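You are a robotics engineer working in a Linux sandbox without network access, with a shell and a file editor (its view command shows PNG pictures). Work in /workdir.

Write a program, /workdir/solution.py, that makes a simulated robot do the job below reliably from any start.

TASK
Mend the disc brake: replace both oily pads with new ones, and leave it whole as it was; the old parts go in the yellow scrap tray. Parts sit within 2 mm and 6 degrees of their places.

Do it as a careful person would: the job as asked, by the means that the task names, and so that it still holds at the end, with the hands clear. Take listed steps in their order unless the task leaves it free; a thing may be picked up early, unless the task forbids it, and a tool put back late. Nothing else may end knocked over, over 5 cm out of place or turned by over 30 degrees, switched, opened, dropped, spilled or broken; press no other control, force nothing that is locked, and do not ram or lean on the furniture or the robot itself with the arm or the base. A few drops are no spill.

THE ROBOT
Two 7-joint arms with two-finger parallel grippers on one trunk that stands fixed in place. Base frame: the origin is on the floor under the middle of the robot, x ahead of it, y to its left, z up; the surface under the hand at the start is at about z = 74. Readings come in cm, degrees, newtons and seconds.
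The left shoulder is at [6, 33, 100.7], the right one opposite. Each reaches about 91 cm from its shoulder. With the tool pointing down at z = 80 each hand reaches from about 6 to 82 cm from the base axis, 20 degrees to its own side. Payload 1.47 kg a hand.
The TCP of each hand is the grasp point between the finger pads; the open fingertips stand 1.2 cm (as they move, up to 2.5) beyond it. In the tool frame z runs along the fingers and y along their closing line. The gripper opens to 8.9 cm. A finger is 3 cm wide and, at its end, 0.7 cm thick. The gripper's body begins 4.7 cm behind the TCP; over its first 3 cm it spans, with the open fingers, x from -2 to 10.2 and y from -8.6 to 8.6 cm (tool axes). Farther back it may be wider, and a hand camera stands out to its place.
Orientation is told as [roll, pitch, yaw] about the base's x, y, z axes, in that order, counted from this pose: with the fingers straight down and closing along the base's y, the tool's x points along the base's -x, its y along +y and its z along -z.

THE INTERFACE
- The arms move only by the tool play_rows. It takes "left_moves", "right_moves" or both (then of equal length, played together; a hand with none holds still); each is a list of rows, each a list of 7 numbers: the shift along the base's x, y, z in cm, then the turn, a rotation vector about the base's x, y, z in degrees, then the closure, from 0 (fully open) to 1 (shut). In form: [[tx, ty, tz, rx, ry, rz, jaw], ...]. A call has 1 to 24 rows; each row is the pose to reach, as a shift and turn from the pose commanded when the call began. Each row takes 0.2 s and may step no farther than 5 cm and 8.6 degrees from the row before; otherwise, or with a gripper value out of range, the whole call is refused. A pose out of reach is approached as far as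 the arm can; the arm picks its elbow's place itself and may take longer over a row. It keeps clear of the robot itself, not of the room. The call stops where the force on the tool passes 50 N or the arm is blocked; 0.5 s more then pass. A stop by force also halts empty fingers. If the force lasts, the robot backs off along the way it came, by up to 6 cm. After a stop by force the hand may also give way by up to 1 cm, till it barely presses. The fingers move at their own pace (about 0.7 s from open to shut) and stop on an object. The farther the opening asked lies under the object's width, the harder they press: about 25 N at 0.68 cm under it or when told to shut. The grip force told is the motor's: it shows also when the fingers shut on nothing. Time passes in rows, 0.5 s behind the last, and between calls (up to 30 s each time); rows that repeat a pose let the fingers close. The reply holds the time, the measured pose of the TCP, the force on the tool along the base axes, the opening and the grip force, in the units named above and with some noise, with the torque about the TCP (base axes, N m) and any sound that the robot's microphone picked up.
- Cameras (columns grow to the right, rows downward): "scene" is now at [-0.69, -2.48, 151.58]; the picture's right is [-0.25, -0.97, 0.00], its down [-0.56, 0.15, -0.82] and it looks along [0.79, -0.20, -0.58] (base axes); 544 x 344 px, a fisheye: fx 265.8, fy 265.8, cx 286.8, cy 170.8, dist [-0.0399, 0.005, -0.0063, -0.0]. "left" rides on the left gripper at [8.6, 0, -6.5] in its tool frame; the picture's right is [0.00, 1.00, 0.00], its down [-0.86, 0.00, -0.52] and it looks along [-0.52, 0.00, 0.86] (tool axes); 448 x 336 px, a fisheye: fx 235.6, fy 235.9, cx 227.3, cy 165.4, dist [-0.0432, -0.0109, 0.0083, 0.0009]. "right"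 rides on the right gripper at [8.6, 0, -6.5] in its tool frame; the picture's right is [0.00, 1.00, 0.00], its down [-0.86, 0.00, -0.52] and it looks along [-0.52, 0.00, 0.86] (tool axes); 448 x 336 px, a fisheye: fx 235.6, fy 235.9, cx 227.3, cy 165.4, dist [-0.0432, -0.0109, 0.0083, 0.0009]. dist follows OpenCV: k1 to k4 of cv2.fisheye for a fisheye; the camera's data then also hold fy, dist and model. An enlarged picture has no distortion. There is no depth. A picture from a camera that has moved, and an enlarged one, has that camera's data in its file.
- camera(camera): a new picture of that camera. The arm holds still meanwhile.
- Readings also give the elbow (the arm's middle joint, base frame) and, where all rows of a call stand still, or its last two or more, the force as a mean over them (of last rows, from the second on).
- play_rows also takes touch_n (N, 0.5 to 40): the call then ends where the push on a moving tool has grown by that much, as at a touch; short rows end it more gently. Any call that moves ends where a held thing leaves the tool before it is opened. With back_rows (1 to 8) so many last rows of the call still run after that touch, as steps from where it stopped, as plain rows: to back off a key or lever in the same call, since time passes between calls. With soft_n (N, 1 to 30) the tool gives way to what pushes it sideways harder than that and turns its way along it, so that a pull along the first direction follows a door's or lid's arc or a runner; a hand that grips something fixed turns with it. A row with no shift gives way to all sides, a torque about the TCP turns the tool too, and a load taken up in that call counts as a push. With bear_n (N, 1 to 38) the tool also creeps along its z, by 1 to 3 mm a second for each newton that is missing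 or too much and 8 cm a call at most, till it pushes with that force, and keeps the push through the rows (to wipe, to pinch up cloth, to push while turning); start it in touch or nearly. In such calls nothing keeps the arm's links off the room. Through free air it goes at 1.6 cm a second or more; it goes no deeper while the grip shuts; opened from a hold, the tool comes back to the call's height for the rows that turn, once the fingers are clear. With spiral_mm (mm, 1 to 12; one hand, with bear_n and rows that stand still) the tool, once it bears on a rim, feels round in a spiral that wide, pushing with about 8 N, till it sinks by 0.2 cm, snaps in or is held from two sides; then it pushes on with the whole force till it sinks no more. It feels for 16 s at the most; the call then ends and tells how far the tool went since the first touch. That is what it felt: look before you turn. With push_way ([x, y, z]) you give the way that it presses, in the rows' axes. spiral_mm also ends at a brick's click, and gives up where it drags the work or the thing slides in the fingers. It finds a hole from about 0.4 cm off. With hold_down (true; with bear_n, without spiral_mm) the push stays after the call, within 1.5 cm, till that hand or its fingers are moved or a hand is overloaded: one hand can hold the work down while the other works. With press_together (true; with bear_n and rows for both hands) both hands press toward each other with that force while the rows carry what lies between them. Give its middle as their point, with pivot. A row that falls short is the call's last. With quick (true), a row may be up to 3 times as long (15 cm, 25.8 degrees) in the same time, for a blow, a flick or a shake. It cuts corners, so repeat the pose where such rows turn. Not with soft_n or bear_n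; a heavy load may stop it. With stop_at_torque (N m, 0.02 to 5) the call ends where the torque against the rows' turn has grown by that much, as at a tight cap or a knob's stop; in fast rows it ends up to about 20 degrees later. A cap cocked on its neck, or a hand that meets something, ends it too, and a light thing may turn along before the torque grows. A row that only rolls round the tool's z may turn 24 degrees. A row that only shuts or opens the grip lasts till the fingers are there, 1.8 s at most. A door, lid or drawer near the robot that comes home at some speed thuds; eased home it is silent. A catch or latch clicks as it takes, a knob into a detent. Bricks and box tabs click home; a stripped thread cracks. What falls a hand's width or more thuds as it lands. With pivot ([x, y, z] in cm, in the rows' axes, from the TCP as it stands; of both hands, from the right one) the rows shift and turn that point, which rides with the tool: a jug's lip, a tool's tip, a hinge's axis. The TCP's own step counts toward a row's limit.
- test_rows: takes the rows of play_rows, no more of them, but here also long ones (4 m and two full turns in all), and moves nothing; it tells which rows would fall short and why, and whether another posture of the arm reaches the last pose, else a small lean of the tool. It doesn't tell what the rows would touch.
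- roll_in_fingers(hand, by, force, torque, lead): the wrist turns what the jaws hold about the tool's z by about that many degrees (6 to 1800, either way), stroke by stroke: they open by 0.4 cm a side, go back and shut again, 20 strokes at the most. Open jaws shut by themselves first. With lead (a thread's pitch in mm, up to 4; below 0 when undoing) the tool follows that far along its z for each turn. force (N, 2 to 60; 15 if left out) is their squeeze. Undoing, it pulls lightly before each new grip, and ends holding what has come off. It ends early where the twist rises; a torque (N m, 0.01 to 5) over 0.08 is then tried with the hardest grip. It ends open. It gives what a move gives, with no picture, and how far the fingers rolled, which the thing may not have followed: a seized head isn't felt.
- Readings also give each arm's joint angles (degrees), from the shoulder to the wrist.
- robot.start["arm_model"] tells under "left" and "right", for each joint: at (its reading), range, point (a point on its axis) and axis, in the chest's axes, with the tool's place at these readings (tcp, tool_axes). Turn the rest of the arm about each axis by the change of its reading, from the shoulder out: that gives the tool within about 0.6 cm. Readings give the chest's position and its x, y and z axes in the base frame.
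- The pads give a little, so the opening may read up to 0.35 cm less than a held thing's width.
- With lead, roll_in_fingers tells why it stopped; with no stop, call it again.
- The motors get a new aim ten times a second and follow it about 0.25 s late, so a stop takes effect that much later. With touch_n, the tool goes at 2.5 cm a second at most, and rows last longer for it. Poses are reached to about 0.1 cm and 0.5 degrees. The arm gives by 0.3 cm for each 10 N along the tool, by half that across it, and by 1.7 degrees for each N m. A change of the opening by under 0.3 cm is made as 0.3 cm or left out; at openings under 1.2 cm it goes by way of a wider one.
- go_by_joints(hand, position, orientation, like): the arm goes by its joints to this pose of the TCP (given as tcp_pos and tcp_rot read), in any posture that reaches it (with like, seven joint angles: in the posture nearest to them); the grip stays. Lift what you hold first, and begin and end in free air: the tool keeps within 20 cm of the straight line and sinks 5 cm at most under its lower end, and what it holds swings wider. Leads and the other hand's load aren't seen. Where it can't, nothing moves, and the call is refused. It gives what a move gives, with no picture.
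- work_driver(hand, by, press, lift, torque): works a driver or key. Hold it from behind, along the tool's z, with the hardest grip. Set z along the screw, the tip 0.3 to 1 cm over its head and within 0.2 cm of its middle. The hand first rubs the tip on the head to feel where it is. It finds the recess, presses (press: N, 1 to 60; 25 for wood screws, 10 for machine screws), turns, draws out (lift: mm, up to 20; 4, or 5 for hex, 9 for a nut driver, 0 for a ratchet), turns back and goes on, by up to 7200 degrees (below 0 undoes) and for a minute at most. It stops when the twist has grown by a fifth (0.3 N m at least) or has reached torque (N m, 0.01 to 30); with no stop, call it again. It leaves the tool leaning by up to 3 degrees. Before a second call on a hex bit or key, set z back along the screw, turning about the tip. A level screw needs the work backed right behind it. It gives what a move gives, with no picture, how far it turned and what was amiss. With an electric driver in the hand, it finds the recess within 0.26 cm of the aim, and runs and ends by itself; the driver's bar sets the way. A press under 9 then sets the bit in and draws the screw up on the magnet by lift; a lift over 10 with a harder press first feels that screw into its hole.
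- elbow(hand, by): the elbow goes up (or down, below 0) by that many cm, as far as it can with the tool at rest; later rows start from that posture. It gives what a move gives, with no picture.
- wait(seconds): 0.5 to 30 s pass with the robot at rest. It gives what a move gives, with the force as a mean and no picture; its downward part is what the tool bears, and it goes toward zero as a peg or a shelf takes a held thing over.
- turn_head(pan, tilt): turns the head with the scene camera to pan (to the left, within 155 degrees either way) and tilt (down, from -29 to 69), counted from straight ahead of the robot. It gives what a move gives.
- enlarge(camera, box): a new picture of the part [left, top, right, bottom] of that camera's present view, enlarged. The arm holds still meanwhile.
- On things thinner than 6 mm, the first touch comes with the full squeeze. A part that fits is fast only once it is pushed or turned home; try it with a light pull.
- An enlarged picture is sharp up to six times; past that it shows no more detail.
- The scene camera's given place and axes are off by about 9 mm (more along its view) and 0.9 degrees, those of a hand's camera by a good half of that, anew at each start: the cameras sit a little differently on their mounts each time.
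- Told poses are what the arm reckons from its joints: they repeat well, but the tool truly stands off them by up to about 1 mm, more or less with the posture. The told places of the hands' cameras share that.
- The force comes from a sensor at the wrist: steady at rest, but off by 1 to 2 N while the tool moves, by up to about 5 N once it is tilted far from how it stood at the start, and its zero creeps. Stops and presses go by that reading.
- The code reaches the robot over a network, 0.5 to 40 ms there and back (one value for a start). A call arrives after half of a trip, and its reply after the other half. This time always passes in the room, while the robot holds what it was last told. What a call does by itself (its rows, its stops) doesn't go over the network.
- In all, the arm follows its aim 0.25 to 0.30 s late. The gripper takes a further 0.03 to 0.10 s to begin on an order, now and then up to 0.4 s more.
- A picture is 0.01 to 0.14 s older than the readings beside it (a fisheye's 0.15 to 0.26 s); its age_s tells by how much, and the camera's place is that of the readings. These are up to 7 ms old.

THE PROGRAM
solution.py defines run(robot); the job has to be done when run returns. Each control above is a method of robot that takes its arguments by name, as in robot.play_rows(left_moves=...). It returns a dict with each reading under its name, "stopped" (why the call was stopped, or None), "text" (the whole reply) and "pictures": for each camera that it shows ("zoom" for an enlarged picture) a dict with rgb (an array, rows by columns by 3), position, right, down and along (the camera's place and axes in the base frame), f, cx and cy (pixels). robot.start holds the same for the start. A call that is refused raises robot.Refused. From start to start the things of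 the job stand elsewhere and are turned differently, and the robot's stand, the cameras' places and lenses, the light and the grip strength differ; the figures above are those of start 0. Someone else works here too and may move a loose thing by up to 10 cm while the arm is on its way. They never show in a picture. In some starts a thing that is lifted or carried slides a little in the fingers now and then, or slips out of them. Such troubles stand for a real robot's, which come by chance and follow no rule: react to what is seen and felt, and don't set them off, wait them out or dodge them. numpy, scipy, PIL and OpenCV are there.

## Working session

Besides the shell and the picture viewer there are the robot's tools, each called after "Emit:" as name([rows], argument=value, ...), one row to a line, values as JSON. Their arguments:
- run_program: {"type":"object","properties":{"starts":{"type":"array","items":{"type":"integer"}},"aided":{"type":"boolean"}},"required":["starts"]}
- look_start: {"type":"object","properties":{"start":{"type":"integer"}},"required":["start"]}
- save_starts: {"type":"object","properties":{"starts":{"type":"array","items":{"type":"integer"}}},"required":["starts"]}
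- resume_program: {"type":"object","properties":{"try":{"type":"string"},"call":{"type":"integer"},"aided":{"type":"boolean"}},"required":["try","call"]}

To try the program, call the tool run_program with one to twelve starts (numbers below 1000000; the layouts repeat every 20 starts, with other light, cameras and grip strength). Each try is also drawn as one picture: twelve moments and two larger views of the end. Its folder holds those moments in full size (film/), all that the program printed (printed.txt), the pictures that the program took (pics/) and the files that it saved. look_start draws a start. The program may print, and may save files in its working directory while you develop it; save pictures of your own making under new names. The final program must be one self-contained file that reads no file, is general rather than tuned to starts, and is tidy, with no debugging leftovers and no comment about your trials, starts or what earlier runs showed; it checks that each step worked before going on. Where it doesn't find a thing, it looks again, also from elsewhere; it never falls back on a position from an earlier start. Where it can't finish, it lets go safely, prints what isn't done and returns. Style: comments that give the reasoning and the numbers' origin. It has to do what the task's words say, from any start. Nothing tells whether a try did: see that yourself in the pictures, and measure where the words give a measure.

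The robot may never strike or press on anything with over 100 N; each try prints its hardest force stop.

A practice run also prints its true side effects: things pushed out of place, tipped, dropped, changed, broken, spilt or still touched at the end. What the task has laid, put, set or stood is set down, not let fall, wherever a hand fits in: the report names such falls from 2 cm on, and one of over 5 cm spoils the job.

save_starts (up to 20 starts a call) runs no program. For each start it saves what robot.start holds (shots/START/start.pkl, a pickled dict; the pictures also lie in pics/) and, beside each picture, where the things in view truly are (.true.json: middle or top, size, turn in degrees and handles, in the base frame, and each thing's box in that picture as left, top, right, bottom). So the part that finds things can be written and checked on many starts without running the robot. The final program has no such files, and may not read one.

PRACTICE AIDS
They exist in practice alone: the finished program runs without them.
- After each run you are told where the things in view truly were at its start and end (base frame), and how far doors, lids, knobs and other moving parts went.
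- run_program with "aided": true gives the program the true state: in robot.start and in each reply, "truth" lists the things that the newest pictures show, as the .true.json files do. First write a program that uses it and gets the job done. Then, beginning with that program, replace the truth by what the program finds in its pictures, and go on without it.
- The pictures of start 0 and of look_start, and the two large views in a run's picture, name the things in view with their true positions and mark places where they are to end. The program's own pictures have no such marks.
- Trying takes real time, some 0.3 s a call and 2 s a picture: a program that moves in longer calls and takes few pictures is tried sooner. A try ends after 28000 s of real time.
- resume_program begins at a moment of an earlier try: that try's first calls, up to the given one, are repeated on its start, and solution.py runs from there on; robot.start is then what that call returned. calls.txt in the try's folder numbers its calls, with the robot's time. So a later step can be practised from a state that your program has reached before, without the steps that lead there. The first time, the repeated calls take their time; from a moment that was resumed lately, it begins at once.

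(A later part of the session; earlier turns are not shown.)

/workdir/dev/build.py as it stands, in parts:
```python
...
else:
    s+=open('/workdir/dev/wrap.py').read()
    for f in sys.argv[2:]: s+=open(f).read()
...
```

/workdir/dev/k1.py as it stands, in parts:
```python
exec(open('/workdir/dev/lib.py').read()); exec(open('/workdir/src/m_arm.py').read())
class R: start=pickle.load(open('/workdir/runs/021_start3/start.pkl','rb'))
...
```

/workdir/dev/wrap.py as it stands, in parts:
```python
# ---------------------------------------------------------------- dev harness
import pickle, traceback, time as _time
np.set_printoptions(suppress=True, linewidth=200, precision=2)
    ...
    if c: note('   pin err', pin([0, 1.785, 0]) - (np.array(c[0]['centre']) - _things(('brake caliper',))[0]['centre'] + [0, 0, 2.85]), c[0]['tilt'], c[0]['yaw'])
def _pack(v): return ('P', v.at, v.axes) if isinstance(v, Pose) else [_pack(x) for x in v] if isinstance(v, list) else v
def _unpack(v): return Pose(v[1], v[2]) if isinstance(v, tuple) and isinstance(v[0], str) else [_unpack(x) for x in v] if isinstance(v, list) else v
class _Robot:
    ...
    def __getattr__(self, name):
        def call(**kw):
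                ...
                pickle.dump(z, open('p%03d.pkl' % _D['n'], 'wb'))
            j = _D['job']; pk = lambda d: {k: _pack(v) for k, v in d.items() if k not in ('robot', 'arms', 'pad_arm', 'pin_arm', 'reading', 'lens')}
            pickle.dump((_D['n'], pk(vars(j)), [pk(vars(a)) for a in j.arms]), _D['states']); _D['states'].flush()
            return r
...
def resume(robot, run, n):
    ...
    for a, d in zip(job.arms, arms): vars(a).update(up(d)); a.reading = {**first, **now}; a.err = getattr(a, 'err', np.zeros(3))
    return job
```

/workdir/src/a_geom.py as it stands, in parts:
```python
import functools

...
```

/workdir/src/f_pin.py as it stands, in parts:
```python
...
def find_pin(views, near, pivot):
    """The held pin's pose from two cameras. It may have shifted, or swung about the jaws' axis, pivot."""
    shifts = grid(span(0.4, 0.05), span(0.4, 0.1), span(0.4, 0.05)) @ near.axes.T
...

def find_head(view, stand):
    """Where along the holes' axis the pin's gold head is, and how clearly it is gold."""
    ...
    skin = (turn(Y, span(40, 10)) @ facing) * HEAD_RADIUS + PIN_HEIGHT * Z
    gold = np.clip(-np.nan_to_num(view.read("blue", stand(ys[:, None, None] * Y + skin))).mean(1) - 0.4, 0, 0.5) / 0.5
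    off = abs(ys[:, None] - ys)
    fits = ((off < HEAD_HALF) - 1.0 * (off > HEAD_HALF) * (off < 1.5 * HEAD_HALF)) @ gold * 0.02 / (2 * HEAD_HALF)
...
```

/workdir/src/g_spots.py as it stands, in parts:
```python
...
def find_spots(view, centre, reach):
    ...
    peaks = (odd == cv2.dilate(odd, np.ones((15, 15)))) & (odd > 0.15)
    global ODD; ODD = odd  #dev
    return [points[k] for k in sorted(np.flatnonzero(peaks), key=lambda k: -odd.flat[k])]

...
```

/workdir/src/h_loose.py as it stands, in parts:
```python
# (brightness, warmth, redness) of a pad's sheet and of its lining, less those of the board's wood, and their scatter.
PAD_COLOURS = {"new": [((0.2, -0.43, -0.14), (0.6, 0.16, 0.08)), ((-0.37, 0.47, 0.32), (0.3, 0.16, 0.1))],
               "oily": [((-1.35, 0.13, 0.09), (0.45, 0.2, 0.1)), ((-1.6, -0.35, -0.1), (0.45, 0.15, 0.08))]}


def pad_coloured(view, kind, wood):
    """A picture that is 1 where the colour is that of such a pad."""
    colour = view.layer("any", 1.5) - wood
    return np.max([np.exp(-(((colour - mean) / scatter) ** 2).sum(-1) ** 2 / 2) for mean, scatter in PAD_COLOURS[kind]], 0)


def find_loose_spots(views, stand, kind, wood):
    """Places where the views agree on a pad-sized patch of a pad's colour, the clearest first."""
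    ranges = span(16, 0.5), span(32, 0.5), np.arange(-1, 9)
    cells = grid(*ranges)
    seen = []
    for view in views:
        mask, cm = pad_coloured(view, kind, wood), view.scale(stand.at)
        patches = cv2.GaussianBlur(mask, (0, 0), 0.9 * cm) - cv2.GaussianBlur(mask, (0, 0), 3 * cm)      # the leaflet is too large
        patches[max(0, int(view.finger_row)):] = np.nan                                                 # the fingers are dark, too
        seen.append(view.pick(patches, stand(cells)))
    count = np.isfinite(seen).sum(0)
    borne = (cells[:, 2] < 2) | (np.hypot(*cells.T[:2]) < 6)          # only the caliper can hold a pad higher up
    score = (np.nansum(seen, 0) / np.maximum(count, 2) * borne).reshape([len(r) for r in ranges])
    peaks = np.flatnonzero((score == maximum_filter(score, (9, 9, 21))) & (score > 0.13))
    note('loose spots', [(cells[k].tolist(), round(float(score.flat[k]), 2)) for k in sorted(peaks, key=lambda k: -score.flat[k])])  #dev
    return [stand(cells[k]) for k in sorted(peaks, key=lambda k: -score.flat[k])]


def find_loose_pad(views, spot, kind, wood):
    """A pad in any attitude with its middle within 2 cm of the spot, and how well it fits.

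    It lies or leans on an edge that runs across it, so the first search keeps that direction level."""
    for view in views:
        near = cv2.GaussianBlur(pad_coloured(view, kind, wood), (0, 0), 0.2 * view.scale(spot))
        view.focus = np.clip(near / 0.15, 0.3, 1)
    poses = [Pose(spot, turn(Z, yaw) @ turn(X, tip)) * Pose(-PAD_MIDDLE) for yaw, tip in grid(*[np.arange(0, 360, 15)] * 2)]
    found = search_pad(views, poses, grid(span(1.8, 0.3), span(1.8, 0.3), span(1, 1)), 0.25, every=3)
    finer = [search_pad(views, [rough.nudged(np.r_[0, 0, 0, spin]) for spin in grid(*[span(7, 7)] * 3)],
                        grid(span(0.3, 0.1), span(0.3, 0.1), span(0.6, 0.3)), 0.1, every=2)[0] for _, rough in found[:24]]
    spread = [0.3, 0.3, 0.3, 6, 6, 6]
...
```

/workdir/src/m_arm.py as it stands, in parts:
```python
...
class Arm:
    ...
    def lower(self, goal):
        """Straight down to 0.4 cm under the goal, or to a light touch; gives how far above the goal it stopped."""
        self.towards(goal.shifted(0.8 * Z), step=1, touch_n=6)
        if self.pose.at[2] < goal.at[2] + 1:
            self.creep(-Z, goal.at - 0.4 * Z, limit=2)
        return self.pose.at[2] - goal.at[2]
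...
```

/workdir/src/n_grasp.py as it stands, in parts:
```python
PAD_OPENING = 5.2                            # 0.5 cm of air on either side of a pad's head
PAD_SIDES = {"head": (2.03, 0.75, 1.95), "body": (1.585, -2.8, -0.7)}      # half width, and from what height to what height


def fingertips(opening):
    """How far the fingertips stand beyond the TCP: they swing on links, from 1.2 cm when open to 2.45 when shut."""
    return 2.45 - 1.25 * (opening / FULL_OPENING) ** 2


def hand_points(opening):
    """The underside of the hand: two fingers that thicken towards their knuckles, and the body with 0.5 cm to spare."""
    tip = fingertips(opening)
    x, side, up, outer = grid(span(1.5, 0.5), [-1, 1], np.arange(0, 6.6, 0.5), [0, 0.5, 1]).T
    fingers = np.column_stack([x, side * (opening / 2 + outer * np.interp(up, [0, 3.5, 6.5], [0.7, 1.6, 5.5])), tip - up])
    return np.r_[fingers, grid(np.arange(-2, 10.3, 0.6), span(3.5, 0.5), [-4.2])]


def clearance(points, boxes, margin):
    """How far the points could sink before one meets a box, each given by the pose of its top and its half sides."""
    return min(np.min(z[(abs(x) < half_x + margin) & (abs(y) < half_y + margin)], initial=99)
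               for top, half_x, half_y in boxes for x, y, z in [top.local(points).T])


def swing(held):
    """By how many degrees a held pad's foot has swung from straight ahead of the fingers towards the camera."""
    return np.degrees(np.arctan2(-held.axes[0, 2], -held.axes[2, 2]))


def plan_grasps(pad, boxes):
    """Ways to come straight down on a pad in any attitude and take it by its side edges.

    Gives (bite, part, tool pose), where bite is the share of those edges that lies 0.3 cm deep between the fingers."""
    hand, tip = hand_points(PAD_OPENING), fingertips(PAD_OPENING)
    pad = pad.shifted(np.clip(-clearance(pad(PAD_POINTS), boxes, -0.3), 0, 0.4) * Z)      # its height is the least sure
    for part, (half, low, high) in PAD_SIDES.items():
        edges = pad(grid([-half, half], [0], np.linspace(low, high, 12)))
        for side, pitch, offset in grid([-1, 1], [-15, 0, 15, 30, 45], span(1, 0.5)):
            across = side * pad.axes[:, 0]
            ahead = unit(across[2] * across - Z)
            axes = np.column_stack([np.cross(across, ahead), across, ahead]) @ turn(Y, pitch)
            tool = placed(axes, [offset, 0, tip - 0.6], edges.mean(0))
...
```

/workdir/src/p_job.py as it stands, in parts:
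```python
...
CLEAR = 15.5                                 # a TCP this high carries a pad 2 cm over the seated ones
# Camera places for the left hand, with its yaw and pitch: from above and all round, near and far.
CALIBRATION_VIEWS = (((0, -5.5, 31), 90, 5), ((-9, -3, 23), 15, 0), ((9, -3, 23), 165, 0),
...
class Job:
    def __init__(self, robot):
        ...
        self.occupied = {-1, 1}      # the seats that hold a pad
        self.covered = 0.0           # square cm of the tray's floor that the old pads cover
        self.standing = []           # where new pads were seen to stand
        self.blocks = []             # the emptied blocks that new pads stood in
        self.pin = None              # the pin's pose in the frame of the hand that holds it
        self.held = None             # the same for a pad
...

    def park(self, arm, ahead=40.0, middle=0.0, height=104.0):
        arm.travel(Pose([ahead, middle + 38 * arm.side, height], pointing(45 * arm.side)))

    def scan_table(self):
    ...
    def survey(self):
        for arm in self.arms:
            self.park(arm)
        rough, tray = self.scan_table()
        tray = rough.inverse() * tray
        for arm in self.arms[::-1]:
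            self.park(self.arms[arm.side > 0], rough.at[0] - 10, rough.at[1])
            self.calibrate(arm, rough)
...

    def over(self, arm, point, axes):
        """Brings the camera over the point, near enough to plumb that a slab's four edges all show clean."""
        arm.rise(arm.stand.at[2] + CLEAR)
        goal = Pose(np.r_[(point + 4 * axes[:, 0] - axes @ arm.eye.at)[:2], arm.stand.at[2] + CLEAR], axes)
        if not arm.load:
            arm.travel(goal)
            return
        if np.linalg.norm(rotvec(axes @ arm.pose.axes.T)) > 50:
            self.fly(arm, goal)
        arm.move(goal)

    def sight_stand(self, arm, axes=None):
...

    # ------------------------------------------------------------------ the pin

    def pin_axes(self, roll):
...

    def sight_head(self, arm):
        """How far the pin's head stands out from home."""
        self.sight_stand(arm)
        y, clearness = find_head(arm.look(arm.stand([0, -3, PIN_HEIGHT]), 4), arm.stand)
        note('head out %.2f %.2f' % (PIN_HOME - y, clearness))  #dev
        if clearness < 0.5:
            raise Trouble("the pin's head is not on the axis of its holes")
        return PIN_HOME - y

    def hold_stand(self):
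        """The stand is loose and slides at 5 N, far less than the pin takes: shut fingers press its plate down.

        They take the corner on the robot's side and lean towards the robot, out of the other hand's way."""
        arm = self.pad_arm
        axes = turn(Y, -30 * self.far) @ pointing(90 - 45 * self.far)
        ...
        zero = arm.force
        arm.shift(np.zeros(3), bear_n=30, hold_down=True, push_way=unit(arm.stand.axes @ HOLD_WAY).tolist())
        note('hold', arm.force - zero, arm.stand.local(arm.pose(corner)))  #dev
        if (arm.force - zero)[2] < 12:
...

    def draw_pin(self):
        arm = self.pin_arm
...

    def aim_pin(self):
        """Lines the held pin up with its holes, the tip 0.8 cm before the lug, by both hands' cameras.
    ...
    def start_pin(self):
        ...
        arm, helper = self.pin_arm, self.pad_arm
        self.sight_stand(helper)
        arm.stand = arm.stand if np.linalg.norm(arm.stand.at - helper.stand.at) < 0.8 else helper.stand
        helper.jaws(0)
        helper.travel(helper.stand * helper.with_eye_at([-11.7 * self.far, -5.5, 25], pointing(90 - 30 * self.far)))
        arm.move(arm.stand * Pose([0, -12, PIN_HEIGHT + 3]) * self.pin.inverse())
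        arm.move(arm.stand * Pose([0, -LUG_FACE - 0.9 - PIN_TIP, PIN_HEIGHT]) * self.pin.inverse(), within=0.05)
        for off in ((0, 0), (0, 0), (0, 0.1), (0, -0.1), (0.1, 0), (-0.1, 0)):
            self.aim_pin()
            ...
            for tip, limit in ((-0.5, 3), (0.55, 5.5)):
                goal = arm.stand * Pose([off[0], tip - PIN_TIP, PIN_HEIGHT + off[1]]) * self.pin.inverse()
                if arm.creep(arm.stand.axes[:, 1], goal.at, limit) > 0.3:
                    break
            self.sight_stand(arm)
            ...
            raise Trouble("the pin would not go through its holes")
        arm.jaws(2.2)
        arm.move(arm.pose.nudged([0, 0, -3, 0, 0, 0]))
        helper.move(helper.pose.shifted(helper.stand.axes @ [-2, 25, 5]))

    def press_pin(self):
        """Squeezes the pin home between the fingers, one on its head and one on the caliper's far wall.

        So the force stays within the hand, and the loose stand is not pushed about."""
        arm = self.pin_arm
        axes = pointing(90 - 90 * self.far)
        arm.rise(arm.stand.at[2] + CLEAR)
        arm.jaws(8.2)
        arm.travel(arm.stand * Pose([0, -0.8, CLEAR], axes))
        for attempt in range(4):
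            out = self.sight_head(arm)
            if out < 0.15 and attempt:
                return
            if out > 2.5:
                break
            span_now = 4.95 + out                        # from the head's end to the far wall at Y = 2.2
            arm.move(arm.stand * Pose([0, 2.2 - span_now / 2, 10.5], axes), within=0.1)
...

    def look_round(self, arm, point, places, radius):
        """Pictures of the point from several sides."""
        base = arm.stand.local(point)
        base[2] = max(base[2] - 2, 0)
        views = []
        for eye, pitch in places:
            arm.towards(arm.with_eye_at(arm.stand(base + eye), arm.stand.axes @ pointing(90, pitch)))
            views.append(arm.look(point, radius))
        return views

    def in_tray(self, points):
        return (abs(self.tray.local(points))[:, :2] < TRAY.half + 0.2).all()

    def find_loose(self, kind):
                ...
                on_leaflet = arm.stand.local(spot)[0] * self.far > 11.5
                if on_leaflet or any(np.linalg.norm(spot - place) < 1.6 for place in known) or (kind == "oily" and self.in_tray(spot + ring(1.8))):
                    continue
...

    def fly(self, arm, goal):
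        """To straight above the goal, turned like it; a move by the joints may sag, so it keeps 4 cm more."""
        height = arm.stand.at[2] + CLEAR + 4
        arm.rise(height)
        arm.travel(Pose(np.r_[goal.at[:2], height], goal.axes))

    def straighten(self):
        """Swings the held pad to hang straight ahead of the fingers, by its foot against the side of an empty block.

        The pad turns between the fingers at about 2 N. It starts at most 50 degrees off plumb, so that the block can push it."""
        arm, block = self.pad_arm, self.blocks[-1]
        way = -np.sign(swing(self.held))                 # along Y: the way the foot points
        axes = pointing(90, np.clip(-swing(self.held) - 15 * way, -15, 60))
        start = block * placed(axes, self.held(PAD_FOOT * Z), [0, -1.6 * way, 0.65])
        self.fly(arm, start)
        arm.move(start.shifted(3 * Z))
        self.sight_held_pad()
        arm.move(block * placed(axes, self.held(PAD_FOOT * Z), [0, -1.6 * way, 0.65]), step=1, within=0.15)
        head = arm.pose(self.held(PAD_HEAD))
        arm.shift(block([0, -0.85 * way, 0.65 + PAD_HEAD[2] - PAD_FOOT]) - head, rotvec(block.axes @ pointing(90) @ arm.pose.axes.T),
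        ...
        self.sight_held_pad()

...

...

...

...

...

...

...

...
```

```bash
cd /workdir; cp -r src dev/src_025; python3 - <<'EOF'
import re
def sub(f, old, new, n=1):
    s=open(f).read(); assert s.count(old)>=1, (f, old[:60]); assert n!=1 or s.count(old)==1, (f,'multi',old[:60]); open(f,'w').write(s.replace(old,new))

# ---------------- loose things
open('src/h_loose.py','w').write('''# (brightness, warmth, redness) of a pad's sheet and of its lining, less those of the board's wood, and their scatter.
PAD_COLOURS = {"new": [((0.2, -0.43, -0.14), (0.6, 0.16, 0.08)), ((-0.37, 0.47, 0.32), (0.3, 0.16, 0.1))],
               "oily": [((-1.35, 0.13, 0.09), (0.45, 0.2, 0.1)), ((-1.6, -0.35, -0.1), (0.45, 0.15, 0.08))]}


def pad_coloured(view, kind, wood):
    """A picture that is 1 where the colour is that of such a pad."""
    colour = view.layer("any", 1.5) - wood
    return np.max([np.exp(-(((colour - mean) / scatter) ** 2).sum(-1) ** 2 / 2) for mean, scatter in PAD_COLOURS[kind]], 0)


def newly_there(view, before, stand, wood):
    """A picture that is 1 where something has come to lie since an earlier view from the same place.

    Colour alone would miss a new pad that stands on edge, for its steel then mirrors the wood."""
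    corners = stand(grid([-9, 9], [-9, 9], [BOARD]))
    warp = cv2.getPerspectiveTransform(*(np.float32(each.pixels(corners)) for each in (before, view)))
    now, old = view.layer("any", 1.5), before.layer("any", 1.5)
    near = np.ones((1 + 2 * int(0.25 * view.scale(stand.at)),) * 2)          # the views agree to 0.25 cm
    low, high = (cv2.warpPerspective(bound(old, near), warp, now.shape[1::-1], borderValue=(limit,) * 3)
                 for bound, limit in ((cv2.erode, -9), (cv2.dilate, 9)))
    change = np.minimum(*(np.linalg.norm(off * [0.4, 1, 1.5], axis=-1) for off in (now - np.clip(now, low, high), now - wood)))
    return np.clip(change / 0.1 - 0.7, 0, 1)


def find_patches(views, masks, stand, radius):
    """Places where the views agree on a patch of about that radius in their masks, the clearest first."""
    ranges = span(18, 0.5), span(40, 0.5), np.arange(-1, 9)
    cells = grid(*ranges)
    seen = []
    for view, mask in zip(views, masks):
        blur = 0.5 * radius * view.scale(stand.at)
        patches = cv2.GaussianBlur(mask, (0, 0), blur) - cv2.GaussianBlur(mask, (0, 0), 3.3 * blur)
        patches[max(0, int(view.finger_row)):] = np.nan
        seen.append(view.pick(patches, stand(cells)))
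    borne = (cells[:, 2] < 2) | (np.hypot(*cells.T[:2]) < 6)                 # only the caliper can hold a thing higher up
    score = (np.nansum(seen, 0) / np.maximum(np.isfinite(seen).sum(0), 2) * borne).reshape([len(r) for r in ranges])
    peaks = sorted(np.flatnonzero((score == maximum_filter(score, (9, 9, 21))) & (score > 0.1)), key=lambda k: -score.flat[k])
    note('patches', [(cells[k].tolist(), round(float(score.flat[k]), 2)) for k in peaks[:8]])  #dev
    return stand(cells[peaks])


def find_loose_pad(views, spot, kind, wood):
    """A pad in any attitude with its middle within 2 cm of the spot, and how well it fits.

    It rests on one of its edges, so the first search keeps either its width or its length level."""
    for view in views:
        near = cv2.GaussianBlur(pad_coloured(view, kind, wood), (0, 0), 0.2 * view.scale(spot))
        view.focus = np.clip(near / 0.15, 0.3, 1)
    finer = []
    for level, keep in ((np.eye(3), 20), (turn(Y, 90), 10)):
        poses = [Pose(spot, turn(Z, yaw) @ turn(X, tip) @ level) * Pose(-PAD_MIDDLE) for yaw, tip in grid(*[np.arange(0, 360, 15)] * 2)]
        for _, rough in search_pad(views, poses, grid(span(1.8, 0.3), span(1.8, 0.3), span(1, 1)), 0.25, every=3)[:keep]:
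            poses = [rough.nudged(np.r_[0, 0, 0, spin]) for spin in grid(*[span(7, 7)] * 3)]
            finer.append(search_pad(views, poses, grid(span(0.3, 0.1), span(0.3, 0.1), span(0.6, 0.3)), 0.1, every=2)[0])
    spread = [0.3, 0.3, 0.3, 6, 6, 6]
    fits = [fit_pad(views, fit_pad(views, pose, spread)[0], spread) for _, pose in sorted(finer, key=lambda f: -f[0])[:7]]
    note('loose fits', [round(float(f[1]), 2) for f in fits])  #dev
    return max(fits, key=lambda f: f[1])


def find_loose_pin(views, spot):
    """The pin lying with its head within 1 cm of the spot, and how well it fits. Its tip rests 4 degrees lower."""
    cells = spot + grid(*[span(1.2, 0.06)] * 3)
    gold = sum(np.nan_to_num(view.pick(cv2.GaussianBlur(gold_coloured(view), (0, 0), 0.35 * view.scale(spot)), cells)) for view in views)
    poses = [Pose(cells[gold.argmax()], turn(Z, yaw) @ turn(X, -4)) for yaw in range(0, 360, 3)]
    shifts = grid(*[span(0.2, 0.1)] * 3)
    near = max(poses, key=lambda pose: sum(view.edge_score(*pin_edges(pose, view.camera.at), shifts, 0.08) for view in views).max())
    return find_pin(views, near, near.axes[:, 0])
''')
sub('src/f_pin.py','''def find_head(view, stand):''','''def gold_coloured(view):
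    """A picture that is 1 where there is as little blue as on the pin's head, and 0 on wood."""
    return np.clip(-view.layer("blue")[..., 0] - 0.4, 0, 0.5) / 0.5


def find_head(view, stand):''')
sub('src/f_pin.py','''    gold = np.clip(-np.nan_to_num(view.read("blue", stand(ys[:, None, None] * Y + skin))).mean(1) - 0.4, 0, 0.5) / 0.5
''','''    gold = np.nan_to_num(view.pick(gold_coloured(view), stand(ys[:, None, None] * Y + skin))).mean(1)
''')
sub('src/f_pin.py','''"""The held pin's pose from two cameras. It may have shifted, or swung about the jaws' axis, pivot."""''','''"""The pin's pose from several views. It may have shifted from near, or swung about the axis pivot."""''')
sub('src/g_spots.py','''    global ODD; ODD = odd  #dev
''','')

# ---------------- grasps
open('src/n_grasp.py','w').write('''PAD_OPENING = 5.2                            # 0.5 cm of air on either side of a pad's head
# Ways to take a pad: the way the jaws close, their opening, and the ends of one of the two edges that they meet.
PAD_HOLDS = {"head": (X, PAD_OPENING, (2.03, 0, 0.75), (2.03, 0, 1.95)),
             "body": (X, PAD_OPENING, (1.585, 0, -2.8), (1.585, 0, -0.7)),
             "ends": (Z, 5.9, (-1.5, 0, PAD_TOP), (1.5, 0, PAD_TOP))}


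def fingertips(opening):
    """How far the fingertips stand beyond the TCP: they swing on links, from 1.2 cm when open to 2.5 when almost shut."""
    return 2.5 - 1.3 * ((opening - 1.6) / (FULL_OPENING - 1.6)) ** 2


def hand_points(opening):
    """The underside of the hand: two fingers that thicken towards their knuckles, and the body with 0.5 cm to spare."""
    x, side, up, outer = grid(span(1.5, 0.5), [-1, 1], np.arange(0, 6.6, 0.5), [0, 0.5, 1]).T
    thickness = np.interp(up, [0, 3.5, 6.5], [0.7, 1.6, 5.5])
    fingers = np.column_stack([x, side * (opening / 2 + outer * thickness), fingertips(opening) - up])
    return np.r_[fingers, grid(np.arange(-2, 10.3, 0.6), span(3.5, 0.5), [-4.2])]


def clearance(points, boxes, margin):
    """How far the points could sink before one meets a box, each given by the pose of its top and its half sides."""
    return min(np.min(z[(abs(x) < half_x + margin) & (abs(y) < half_y + margin)], initial=99)
               for top, half_x, half_y in boxes for x, y, z in [top.local(points).T])


def swing(held):
    """By how many degrees a held pad's foot has swung from straight ahead of the fingers towards the camera."""
    return np.degrees(np.arctan2(-held.axes[0, 2], -held.axes[2, 2]))


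def held_by_head(held):
    return abs(held.axes[1, 0]) > 0.95 and abs(held(PAD_HEAD)[0]) < 1.7 and 0 < held(PAD_HEAD)[2] < 2.8


def plan_grasps(pad, boxes):
    """Ways to come straight down on a pad in any attitude and take it by two opposite edges.

    Gives (bite, hold, tool pose), where bite is the share of those edges that lies 0.3 cm deep between the fingers."""
    pad = pad.shifted(np.clip(-clearance(pad(PAD_POINTS), boxes, -0.3), 0, 0.4) * Z)      # its height is the least sure
    for hold, (way, opening, *ends) in PAD_HOLDS.items():
        hand, tip, edge = hand_points(opening), fingertips(opening), np.linspace(*ends, 12)
        edges = pad(np.r_[edge, edge - 2 * np.outer((edge - PAD_MIDDLE) @ way, way)])
        for side, pitch, offset in grid([-1, 1], [-15, 0, 15, 30, 45], span(1, 0.5)):
            across = side * pad.axes @ way
            if abs(across[2]) > 0.6:
                continue
            ahead = unit(across[2] * across - Z)
            axes = np.column_stack([np.cross(across, ahead), across, ahead]) @ turn(Y, pitch)
            tool = placed(axes, [offset, 0, tip - 0.7], edges.mean(0))
            tool = tool.shifted(max(0, -clearance(tool(hand), boxes, 0.3)) * Z)
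            x, _, z = tool.local(edges).T
            bite = (np.clip((tip - z) / 0.3, 0, 1) * (abs(x) < 1.4)).reshape(2, -1).mean(1).min()
            yield bite - 0.002 * abs(pitch) - 0.05 * abs(offset), hold, tool
''')
sub('src/m_arm.py','Straight down to 0.4 cm under','Straight down to 0.6 cm under')
sub('src/m_arm.py','goal.at - 0.4 * Z','goal.at - 0.6 * Z')
sub('src/a_geom.py','import functools','import contextlib\nimport functools')

J='src/p_job.py'
sub(J,'''STRAIGHTENS = -108, 55
TRAY_FLOOR = -1.6
HOLD_WAY = np.array([-0.1, 0.25, -1])


''','')
sub(J,'''# Camera places for the left hand''','''FRONT = 8.5                                  # this far towards the robot the board is bare
TRAY_RIM, TRAY_FLOOR = 0.95, -1.6            # the floor is told from the rim
STRAIGHTENS = -108, 55                       # the swings that a pitch of -15 to 60 brings within 50 degrees of plumb
# Camera places for the left hand''')
sub(J,'''        self.pin = None  ''','''        self.before = {}             # pictures of either half of the board from before any pad was moved
        self.pin = None  ''')
sub(J,'''    def over(self, arm, point, axes):
        """Brings the camera over the point, near enough to plumb that a slab's four edges all show clean."""
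        arm.rise(arm.stand.at[2] + CLEAR)
        goal = Pose(np.r_[(point + 4 * axes[:, 0] - axes @ arm.eye.at)[:2], arm.stand.at[2] + CLEAR], axes)
        if not arm.load:
            arm.travel(goal)
            return
        if np.linalg.norm(rotvec(axes @ arm.pose.axes.T)) > 50:
            self.fly(arm, goal)
        arm.move(goal)
''','''    def fly(self, arm, goal):
        """To straight above the goal, turned like it. A move by the joints may sag, so it keeps 4 cm higher."""
        by_joints = not arm.load or np.linalg.norm(rotvec(goal.axes @ arm.pose.axes.T)) > 50
        height = arm.stand.at[2] + CLEAR + 4 * by_joints
        arm.rise(height)
        (arm.travel if by_joints else arm.move)(Pose(np.r_[goal.at[:2], height], goal.axes))

    def over(self, arm, point, axes):
        """Brings the camera over the point, near enough to plumb that a slab's four edges all show clean."""
        goal = Pose(np.r_[(point + 4 * axes[:, 0] - axes @ arm.eye.at)[:2], arm.stand.at[2] + CLEAR], axes)
        self.fly(arm, goal)
        if arm.pose.at[2] > goal.at[2] + 1:
            arm.move(goal)
''')
sub(J,'''    def fly(self, arm, goal):
        """To straight above the goal, turned like it; a move by the joints may sag, so it keeps 4 cm more."""
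        height = arm.stand.at[2] + CLEAR + 4
        arm.rise(height)
        arm.travel(Pose(np.r_[goal.at[:2], height], goal.axes))

''','')
sub(J,'''    def look_round(self, arm, point, places, radius):
        """Pictures of the point from several sides."""
        base = arm.stand.local(point)
        base[2] = max(base[2] - 2, 0)
        views = []
        for eye, pitch in places:
            arm.towards(arm.with_eye_at(arm.stand(base + eye), arm.stand.axes @ pointing(90, pitch)))
            views.append(arm.look(point, radius))
        return views

''','')
sub(J,'''    # ------------------------------------------------------------------ the pin
''','''    def look_round(self, arm, point, places, radius):
        """Pictures of the point from several sides; the places are mirrored for the hand that works on the pin."""
        way = 1 if arm is self.pad_arm else -1
        base = arm.stand.local(point)
        base[2] = max(base[2] - 2, 0)
        views = []
        for eye, pitch in places:
            arm.towards(arm.with_eye_at(arm.stand(base + np.multiply(eye, [1, way, 1])), arm.stand.axes @ pointing(90 * way, pitch)))
            views.append(arm.look(point, radius))
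        return views

    # ------------------------------------------------------------------ the pin
''')
s=open(J).read()
def between(a,b,new):
    global s
    i=s.index(a); j=s.index(b,i); s=s[:i]+new+s[j:]
between('    def sight_head(self, arm):','    def hold_stand','''    def sight_head(self, arm):
        """How far the pin's head stands out from home, or None if it is not on the axis of its holes."""
        self.sight_stand(arm)
        y, clearness = find_head(arm.look(arm.stand([0, -3, PIN_HEIGHT]), 4), arm.stand)
        note('head out %.2f %.2f' % (PIN_HOME - y, clearness))  #dev
        return PIN_HOME - y if clearness > 0.5 else None

    def share_stand(self):
        """The pad's hand looks at the stand; if that has been moved, the other hand learns where to."""
        self.sight_stand(self.pad_arm)
        if np.linalg.norm(self.pin_arm.stand.at - self.pad_arm.stand.at) > 0.8:
            self.pin_arm.stand = self.pad_arm.stand

''')
s=s.replace('''        arm.shift(np.zeros(3), bear_n=30, hold_down=True, push_way=unit(arm.stand.axes @ HOLD_WAY).tolist())
''','''        slant = unit(np.array([-0.1, 0.25, -1]))         # against the pull to come, but too little to slide the stand itself
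        arm.shift(np.zeros(3), bear_n=30, hold_down=True, push_way=(arm.stand.axes @ slant).tolist())
''')
between('    def draw_pin(self):','    def aim_pin','''    def pull_pin(self, out):
        """One pull at the head, which stands that far out; true if it has drawn the pin right out.

        Near the caliper there is room only for level jaws, which meet the corners of the hexagon.
        So they just start the pin; 1 cm out they can roll by 30 degrees and take it by its flats."""
        arm, started = self.pin_arm, out > 0.9
        head = [0, PIN_HOME - out, PIN_HEIGHT]
        grasp = arm.stand * (placed(self.pin_axes(30), [0.7, 0, 1.65], head) if started else placed(self.pin_axes(0), [1, 0, 1.93], head))
        arm.move(grasp.nudged([0, 0, -1.5, 0, 0, 0]), within=0.1)
        arm.move(grasp, step=0.8, within=0.06 if started else 0.1)
        with contextlib.suppress(Dropped):
            if arm.grip(0.8, 1.3):
                self.pin = arm.pose.inverse() * arm.stand * Pose(head)
                arm.shift((out - (4.7 if started else 1.5)) * arm.stand.axes[:, 1], step=0.5)       # 0.4 of it is the arm's give
                note('pulled', arm.force, arm.width)  #dev
                if started:
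                    return True
        arm.jaws(2.4)
        arm.move(arm.pose.nudged([0, 0, -1.5, 0, 0, 0]))
        return False

    def pin_at(self, x, y, z=PIN_HEIGHT):
        """The tool's pose with the held pin along the stand's Y and its head there."""
        return self.pin_arm.stand * Pose([x, y, z]) * self.pin.inverse()

    def draw_pin(self):
        arm, helper = self.pin_arm, self.pad_arm
        self.share_stand()
        self.hold_stand()
        arm.jaws(2.4)
        arm.travel(arm.stand * Pose([0, -5.2, 16.4], self.pin_axes(0)))
        arm.move(arm.stand * Pose([0, -5.2, 11.4], self.pin_axes(0)))
        for _ in range(6):
            out = self.sight_head(arm)
            if out is None and self.pin is None:
                raise Trouble("the pin's head is not on the axis of its holes")
            if out is None or self.pull_pin(out):
                break
        else:
            raise Trouble("the pin would not come out")
        helper.move(helper.pose.shifted(2 * Z))
        helper.move(helper.pose.shifted(helper.stand.axes @ [-self.far, 3, 12]))
        # The hand keeps the pin and waits beyond the tray, going round it: gold on yellow would be hard to find again.
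        waiting = arm.stand * Pose([-FRONT * self.far, -32, 8], self.pin_axes(0))
        with contextlib.suppress(Dropped):
            arm.move(self.pin_at(0, -9))
            arm.move(self.pin_at(-FRONT * self.far, -10))
            arm.move(waiting)
        if not arm.load:             # the pin is sought when it is needed again
            self.fly(arm, waiting)

    def take_loose_pin(self):
        """Picks up the pin where it has fallen, by its head and from straight above; false if it is not seen."""
        arm = self.pin_arm
        self.park(self.pad_arm, arm.stand.at[0] - 10, arm.stand.at[1])
        arm.jaws(2.4)
        for centre in ([-3 * self.far, -12, 0], [-7 * self.far, -26, 0], [0, 4, 0]):
            self.over(arm, arm.stand(centre), arm.stand.axes @ pointing(-90))
            views = self.look_round(arm, arm.stand(centre), WIDE_VIEWS, 16)
            spots = [spot for spot in find_patches(views, map(gold_coloured, views), arm.stand, 0.6)
                     if not self.in_tray([spot], 1) and arm.stand.local(spot)[0] * self.far < 11.5]
            for spot in spots[:3]:
                pin, agreement = find_loose_pin(self.look_round(arm, spot, NEAR_VIEWS[0], 5.5), spot)
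                note('>> loose pin', arm.stand.local(pin.at), 'tip', pin.axes[:, 1] @ arm.stand.axes, '%.2f' % agreement); check_loose_pin(arm, pin)  #dev
                if agreement < 0.4:
                    continue
                yaw = np.degrees(np.arctan2(pin.axes[1, 1], pin.axes[0, 1])) - 90
                goal = placed(turn(Z, yaw) @ pointing(-90), [0.8, 0, fingertips(2.4) - HEAD_RADIUS], pin.at)
                self.fly(arm, goal)
                above = arm.lower(goal)
                note('>> lowered to %.2f' % above, arm.force)  #dev
                if above < 0.6 and arm.grip(0.8, 1.3):
                    # In the holes the hand is to be rolled as when it drew the pin, so that the other camera sees past it.
                    self.pin = Pose([0.8, 0, fingertips(1) - 0.45], arm.pose.axes.T @ pin.axes @ turn(Y, -30 * self.far))
                    arm.shift(Z, step=0.3)
                    self.fly(arm, self.pin_at(-FRONT * self.far, -10))
                    return True
                arm.jaws(2.4)
                arm.rise(arm.stand.at[2] + CLEAR)
        return False

''')
s=s.replace('''        self.sight_stand(helper)
        arm.stand = arm.stand if np.linalg.norm(arm.stand.at - helper.stand.at) < 0.8 else helper.stand
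        helper.jaws(0)
        helper.travel(helper.stand * helper.with_eye_at([-11.7 * self.far, -5.5, 25], pointing(90 - 30 * self.far)))
        arm.move(arm.stand * Pose([0, -12, PIN_HEIGHT + 3]) * self.pin.inverse())
        arm.move(arm.stand * Pose([0, -LUG_FACE - 0.9 - PIN_TIP, PIN_HEIGHT]) * self.pin.inverse(), within=0.05)
''','''        arm.move(self.pin_at(-FRONT * self.far, -10))
        arm.move(self.pin_at(0, -9))
        helper.jaws(0)
        helper.travel(helper.stand * helper.with_eye_at([-11.7 * self.far, -5.5, 25], pointing(90 - 30 * self.far)))
        arm.move(self.pin_at(0, -LUG_FACE - 0.9 - PIN_TIP), within=0.05)
''')
s=s.replace('''                goal = arm.stand * Pose([off[0], tip - PIN_TIP, PIN_HEIGHT + off[1]]) * self.pin.inverse()
                if arm.creep(arm.stand.axes[:, 1], goal.at, limit) > 0.3:
''','''                if arm.creep(arm.stand.axes[:, 1], self.pin_at(off[0], tip - PIN_TIP, PIN_HEIGHT + off[1]).at, limit) > 0.3:
''')
s=s.replace('''        arm.jaws(2.2)
        arm.move(arm.pose.nudged([0, 0, -3, 0, 0, 0]))
        helper.move(helper.pose.shifted(helper.stand.axes @ [-2, 25, 5]))
''','''        arm.jaws(2.2)
        arm.move(arm.pose.nudged([0, 0, -3, 0, 0, 0]))

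    def return_pin(self):
        arm = self.pin_arm
        self.share_stand()
        for _ in range(5):
            with contextlib.suppress(Dropped):
                if arm.load or self.take_loose_pin():        # if it is not found, it may have stayed in its holes
                    self.start_pin()
                self.park(self.pad_arm, arm.stand.at[0] - 10, arm.stand.at[1])
                return
        raise Trouble("the pin keeps slipping from the hand")
''')
s=s.replace('''            if out < 0.15 and attempt:
                return
            if out > 2.5:
                break
''','''            if out is None or out > 2.5:
                raise Trouble("the pin is not in its holes")
            if out < 0.15 and attempt:
                return
''')
s=s.replace('''self.in_tray(spot + ring(1.8))''','XX')
between('    def in_tray(self, points):','    def straighten','''    def in_tray(self, points, margin=0.2):
        return (abs(self.tray.local(points))[:, :2] < TRAY.half + margin).all()

    def look_over_board(self, half):
        self.sight_stand(self.pad_arm, self.pad_arm.stand.axes @ pointing(90))
        return self.look_round(self.pad_arm, self.pad_arm.stand([0, 10 * half, 0]), WIDE_VIEWS, 16)

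    def find_loose(self, kind):
        """A pad of that kind that lies or leans where it does not belong, or None."""
        arm, tried = self.pad_arm, []
        for half in (1, -1) if kind == "new" else (-1, 1):       # the blocks are on one half of the board, the tray on the other
            views = self.look_over_board(half)
            wood = np.nanmedian([view.pick(view.layer("any", 2), arm.stand(ring(9) - Z)) for view in views], axis=(0, 1))
            masks = [newly_there(view, before, arm.stand, wood) * abs((kind == "new") - pad_coloured(view, "oily", wood))
                     for view, before in zip(views, self.before[half])]
            spots = [spot for spot in find_patches(views, masks, arm.stand, 1.8)
                     if not (kind == "oily" and self.in_tray(spot + ring(1.8))) and all(np.linalg.norm(spot - other) > 1.6 for other in tried)]
            for spot in spots[:3]:
                tried.append(spot)
                for places in NEAR_VIEWS:
                    pad, agreement = find_loose_pad(self.look_round(arm, spot, places, 6), spot, kind, wood)
                    note('>> loose', kind, arm.stand.local(pad(PAD_MIDDLE)), 'foot', -pad.axes[:, 2] @ arm.stand.axes, 'fins %.1f' % pad.axes[2, 1], '%.2f' % agreement); check_pad(arm, pad)  #dev
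                    if agreement > 0.54:
                        break
                scrapped = kind == "oily" and self.in_tray(pad(grid([-1.6, 1.6], [0], [PAD_FOOT, PAD_TOP])))
                in_caliper = in_box(arm.stand.local(pad(PAD_MIDDLE)), [(-2.4, -1.8, 0), (2.4, 1.8, 6.3)])
                if agreement > 0.54 and not scrapped and not in_caliper:
                    return pad
        return None

    def choose_grasp(self, pad, kind, failed):
        """The best reachable way to take a loose pad: its hold and the tool's pose."""
        def merit(plan):
            bite, hold, tool = plan
            held = tool.inverse() * pad
            # A new pad that can't be straightened from this grasp has to be laid down and taken again.
            detour = kind == "new" and not (hold == "head" and STRAIGHTENS[0] < swing(held) < STRAIGHTENS[1])
            hard_to_see = abs(swing(held)) > 112 or hold == "ends"
            return min(bite, 0.3 + 0.2 * bite) - 0.25 * detour - 0.1 * hard_to_see - 0.3 * failed.count(hold)

        for bite, hold, tool in sorted(plan_grasps(pad, self.obstacles()), key=merit, reverse=True):
            if bite > 0.05 and self.pad_arm.posture(tool)[1] < 0.1:
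                note('>> plan', hold, 'bite %.2f swing %.0f' % (bite, swing(tool.inverse() * pad)), 'head', tool.local(pad(PAD_HEAD)), 'z', tool.axes[:, 2], 'x', tool.axes[:, 0])  #dev
                return hold, tool
        raise Trouble(f"no grasp is open to the {kind} pad that lies at {pad.at.round(1)}")

    def take_loose_pad(self, kind):
        """Picks up a pad that has been dropped or laid aside; false if none is seen."""
        arm, failed = self.pad_arm, []
        for _ in range(5):
            arm.jaws(PAD_OPENING)
            pad = self.find_loose(kind)
            if pad is None:
                return False
            hold, goal = self.choose_grasp(pad, kind, failed)
            arm.jaws(PAD_HOLDS[hold][1])
            self.fly(arm, goal)
            above = arm.lower(goal)
            note('>> lowered to %.2f' % above, arm.force)  #dev
            if above < 0.9 and arm.grip(2.8, 5.1):
                self.held = arm.pose.inverse() * pad
                arm.shift(Z, step=0.3)
                arm.rise(max(arm.pose.at[2] + 3, arm.stand.at[2] + CLEAR))
                return True
            failed.append(hold)
        raise Trouble(f"the loose {kind} pad could not be gripped")

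''')
between('    def straighten(self):','    # ------------------------------------------------------------------ putting','''    def straighten(self):
        """Swings the held pad to hang straight ahead of the fingers, by its foot against the side of an empty block.

        The pad turns between the fingers at about 2 N. The block's side is 0.8 cm from its middle and 1.3 cm high."""
        arm, block = self.pad_arm, self.blocks[-1]
        way = -np.sign(swing(self.held))                 # along Y: the way the foot points
        axes = pointing(90, np.clip(-swing(self.held) - 15 * way, -15, 60))

        def foot_at(y, z):
            return block * placed(axes, self.held(PAD_FOOT * Z), [0, y * way, z])

        self.fly(arm, foot_at(-1.7, 3.5))
        arm.move(foot_at(-1.7, 3.5))
        self.sight_held_pad()
        arm.move(foot_at(-1.7, 0.55), step=1, within=0.15)
        arm.towards(foot_at(-0.6, 0.55), step=0.3, touch_n=12)
        head = arm.pose(self.held(PAD_HEAD))
        arm.shift(block([0, -0.9 * way, 0.55 + PAD_HEAD[2] - PAD_FOOT]) - head, rotvec(block.axes @ pointing(90) @ arm.pose.axes.T),
                  step=0.3, pivot=(head - arm.pose.at).tolist(), touch_n=12)
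        note('>> pivoted', arm.force, arm.width, block.local(arm.pose(self.held(PAD_HEAD))))  #dev
        self.held = Pose(self.held(PAD_HEAD), turn(Y, -swing(self.held)) @ self.held.axes) * Pose(-PAD_HEAD)
        arm.shift(block.axes @ [0, -0.6 * way, 3], step=1)
        self.sight_held_pad()

''')
between('    def lay_down(self','    def sight_tray','''    def lay_down(self, place):
        """Lays the held pad on the level surface at that pose, along its Y and as flat as the hand allows."""
        arm = self.pad_arm
        pitch = max((-15, 0, 15, 30, 45), key=lambda pitch: abs(pointing(90, pitch)[2] @ self.held.axes[:, 1]) + 0.004 * pitch)

        def tool():
            pose = placed(pointing(90, pitch), self.held(PAD_MIDDLE), np.zeros(3))
            return place * pose.shifted(-pose(np.r_[hand_points(arm.width), self.held(PAD_POINTS)])[:, 2].min() * Z)

        self.fly(arm, tool())
        arm.move(tool().shifted(2.5 * Z))
        self.sight_held_pad()
        above = arm.lower(tool())
        note('laid from %.2f' % above, pitch)  #dev
        if above > 1.5:
            raise Trouble("there is no room to lay a pad down")
        arm.jaws(arm.width + 0.65)
        arm.move(arm.pose.shifted(9 * Z))
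        arm.jaws(PAD_OPENING)

    def lay_aside(self):
        """On the bare front of the board, where the hand has room on all sides to take it again."""
        yaw = 90 * self.far * (1 if swing(self.held) > -22 else -1)
        self.lay_down(self.pad_arm.stand * upright(-(FRONT - 1) * self.far, 14, BOARD, yaw))

''')
s=s.replace('arm.stand.at[2] + 0.95]','arm.stand.at[2] + TRAY_RIM]')
between('    def scrap_old_pads(self):','    def insert_pad','''    def scrap_old_pads(self):
        self.pad_arm.jaws(PAD_OPENING)
        self.before = {half: self.look_over_board(half) for half in (1, -1)}
        covered, astray = 0.0, False         # square cm of the tray's floor; whether a pad may lie where it does not belong
        for _ in range(10):
            gain = 11                        # a whole pad covers 13.5
            with contextlib.suppress(Dropped):
                if not (astray and self.take_loose_pad("oily")) and not self.take_seated_pad():
                    if covered < 17:
                        print("Not sure that both old pads are in the tray: only one can be made out there.")
                    return
                near, far = self.sight_tray()
                covered = near + far
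                # Pads that hang straight go end to end, and sink by 0.7 cm towards the brake when they are let go.
                y = 0 if abs(swing(self.held)) > 15 else 1.8 if near > far + 3 else -2.8
                self.lay_down(self.tray * Pose([0, y, TRAY_FLOOR]))
                gain = 4                     # it may lie partly on the other
            before, covered = covered, sum(self.sight_tray())
            astray = covered < before + gain
        raise Trouble("the old pads keep slipping from the hand")

''')
s=s.replace('''        self.covered = 0.0           # square cm of the tray's floor that the old pads cover
''','')
between('    def fit_new_pad(self):','def run(robot)','''    def fit_new_pad(self):
        for attempt in range(10):
            with contextlib.suppress(Dropped):
                if not (attempt and self.take_loose_pad("new") or self.take_standing_pad() or self.take_loose_pad("new")):
                    raise Trouble("no new pad is to be seen")
                by_head = self.sight_held_pad() and held_by_head(self.held)
                for _ in range(2):
                    if by_head and self.blocks and abs(swing(self.held)) > 8 and STRAIGHTENS[0] - 8 < swing(self.held) < STRAIGHTENS[1] + 8:
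                        self.straighten()
                if by_head and abs(swing(self.held)) < 15:
                    self.insert_pad()
                else:
                    self.lay_aside()
            filled = self.sight_seats() - self.occupied
            self.occupied |= filled
            if filled:
                return
        raise Trouble("a new pad could not be brought into its seat")

    # ------------------------------------------------------------------ the end

    def lay_pin_aside(self):
        arm = self.pin_arm
        arm.shift(-4 * arm.stand.axes[:, 1] * (arm.stand.local(arm.pose.at)[1] > -10), step=0.5)       # out of its holes first
        place = arm.stand * Pose([-FRONT * self.far, -14, BOARD + 3], pointing(-90, 20))
        self.fly(arm, place)
        arm.lower(place)
        arm.jaws(2.4)

    def retire(self):
        """Sets down what the hands still hold, and lifts them clear of everything."""
        for arm, set_down in ((self.pad_arm, self.lay_aside), (self.pin_arm, self.lay_pin_aside)):
            with contextlib.suppress(Trouble, self.robot.Refused):
                if arm.load:
                    set_down()
            with contextlib.suppress(Trouble, self.robot.Refused):
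                if not arm.load and arm.closure == 1:
                    arm.jaws(arm.width + 1)
                arm.rise(TABLE + 20)


''')
s=s.replace('job.start_pin','job.return_pin')
open(J,'w').write(s)

# ---------------- harness
W='dev/wrap.py'
sub(W,"'reading', 'lens')}","'reading', 'lens', 'before')}")
sub(W,"def _pack(v)","""def check_loose_pin(arm, pin):
    c = _things(('pad pin',))
    if c: note('   pin err', pin([0, 1.785, 0]) - c[0]['centre'] - arm.err, c[0]['tilt'], c[0]['yaw'])
_look = Arm.look
def _look2(self, *a):
    v = _look(self, *a); v.file = os.path.abspath('p%03d.pkl' % _D['n']); v.n = _D['n']; return v
Arm.look = _look2
_call = Arm.call
def _call2(self, *a, **k):
    try: return _call(self, *a, **k)
    except Dropped: note('>> dropped', self.name, self.stand.local(self.pose.at)); raise
Arm.call = _call2
def _pack(v)""")
sub(W,"import pickle, traceback","import os, pickle, traceback")
sub(W,"            pickle.dump((_D['n'], pk(vars(j))","""            if j.before and not _D.get('saved'): _D['saved'] = 1; pickle.dump({h: [dict(rgb=v.rgb.astype(np.uint8), f=v.focal, cx=v.centre[0], cy=v.centre[1], position=v.camera.at, right=v.camera.axes[:, 0], down=v.camera.axes[:, 1], along=v.camera.axes[:, 2]) for v in vs] for h, vs in j.before.items()}, open('before.pkl', 'wb'))
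            pickle.dump((_D['n'], pk(vars(j))""")
sub(W,"    return job","""    if os.path.exists(f'/workdir/runs/{run}/before.pkl'): job.before = {h: [View(p) for p in ps] for h, ps in pickle.load(open(f'/workdir/runs/{run}/before.pkl', 'rb')).items()}
    return job""")
EOF
grep -n "XX" src/p_job.py; sed -i 's/PLAN = .*/PLAN = dict(old=0.3, new=0.7, pin=0.5)/' dev/inject.py; python3 dev/build.py dev dev/inject.py; python3 -m pyflakes solution.py 2>&1 | head
```

```text
dev 1563 lines
python3.13: No module named pyflakes
```

```bash
cd /workdir; python3 - <<'EOF'
def sub(f, old, new):
    s=open(f).read(); assert s.count(old)==1, (f, s.count(old), old[:60]); open(f,'w').write(s.replace(old,new))
J='src/p_job.py'
sub(J,'''        arm.move(self.pin_at(-FRONT * self.far, -10))
        arm.move(self.pin_at(0, -9))
        helper.jaws(0)
        helper.travel(helper.stand * helper.with_eye_at([-11.7 * self.far, -5.5, 25], pointing(90 - 30 * self.far)))
''','''        helper.jaws(0)
        helper.travel(helper.stand * helper.with_eye_at([-11.7 * self.far, -5.5, 25], pointing(90 - 30 * self.far)))
        arm.move(self.pin_at(-FRONT * self.far, -10))
        arm.move(self.pin_at(0, -9))
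''')
sub(J,'''        arm.jaws(2.2)
        arm.move(arm.pose.nudged([0, 0, -3, 0, 0, 0]))
''','''        arm.jaws(2.2)
        arm.move(arm.pose.nudged([0, 0, -3, 0, 0, 0]))
        helper.move(helper.pose.shifted(helper.stand.axes @ [-2, 25, 5]))
''')
sub(J,'''                    self.start_pin()
                self.park(self.pad_arm, arm.stand.at[0] - 10, arm.stand.at[1])
''','''                    self.start_pin()
''')
sub(J,'''                    self.fly(arm, self.pin_at(-FRONT * self.far, -10))
''','''                    self.fly(arm, self.pin_at(-FRONT * self.far, -10))
                    arm.move(self.pin_at(-FRONT * self.far, -10))
''')
sub(J,'''        waiting = arm.stand * Pose([-FRONT * self.far, -32, 8], self.pin_axes(0))
''','')
sub(J,'''            arm.move(waiting)
''','''            arm.move(arm.stand * Pose([-FRONT * self.far, -32, 8], self.pin_axes(0)))
''')
sub(J,'''            self.fly(arm, waiting)
''','''            arm.rise(arm.stand.at[2] + CLEAR)
            self.park(arm, arm.stand)
''')
sub(J,'''    def park(self, arm, ahead=40.0, middle=0.0, height=104.0):
        arm.travel(Pose([ahead, middle + 38 * arm.side, height], pointing(45 * arm.side)))
''','''    def park(self, arm, stand):
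        """Well to its own side of the stand, out of the cameras' sight and of the other arm's way."""
        arm.travel(Pose([stand.at[0] - 10, stand.at[1] + 38 * arm.side, TABLE + 30], pointing(45 * arm.side)))
''')
sub(J,'''            self.park(arm)
''','''            self.park(arm, Pose([50, 0, TABLE]))
''')
sub(J,'rough.at[0] - 10, rough.at[1])','rough)')
sub(J,'self.park(self.pad_arm, arm.stand.at[0] - 10, arm.stand.at[1])','self.park(self.pad_arm, arm.stand)')
EOF
python3 dev/build.py dev dev/inject.py
```

```text
dev 1565 lines
```

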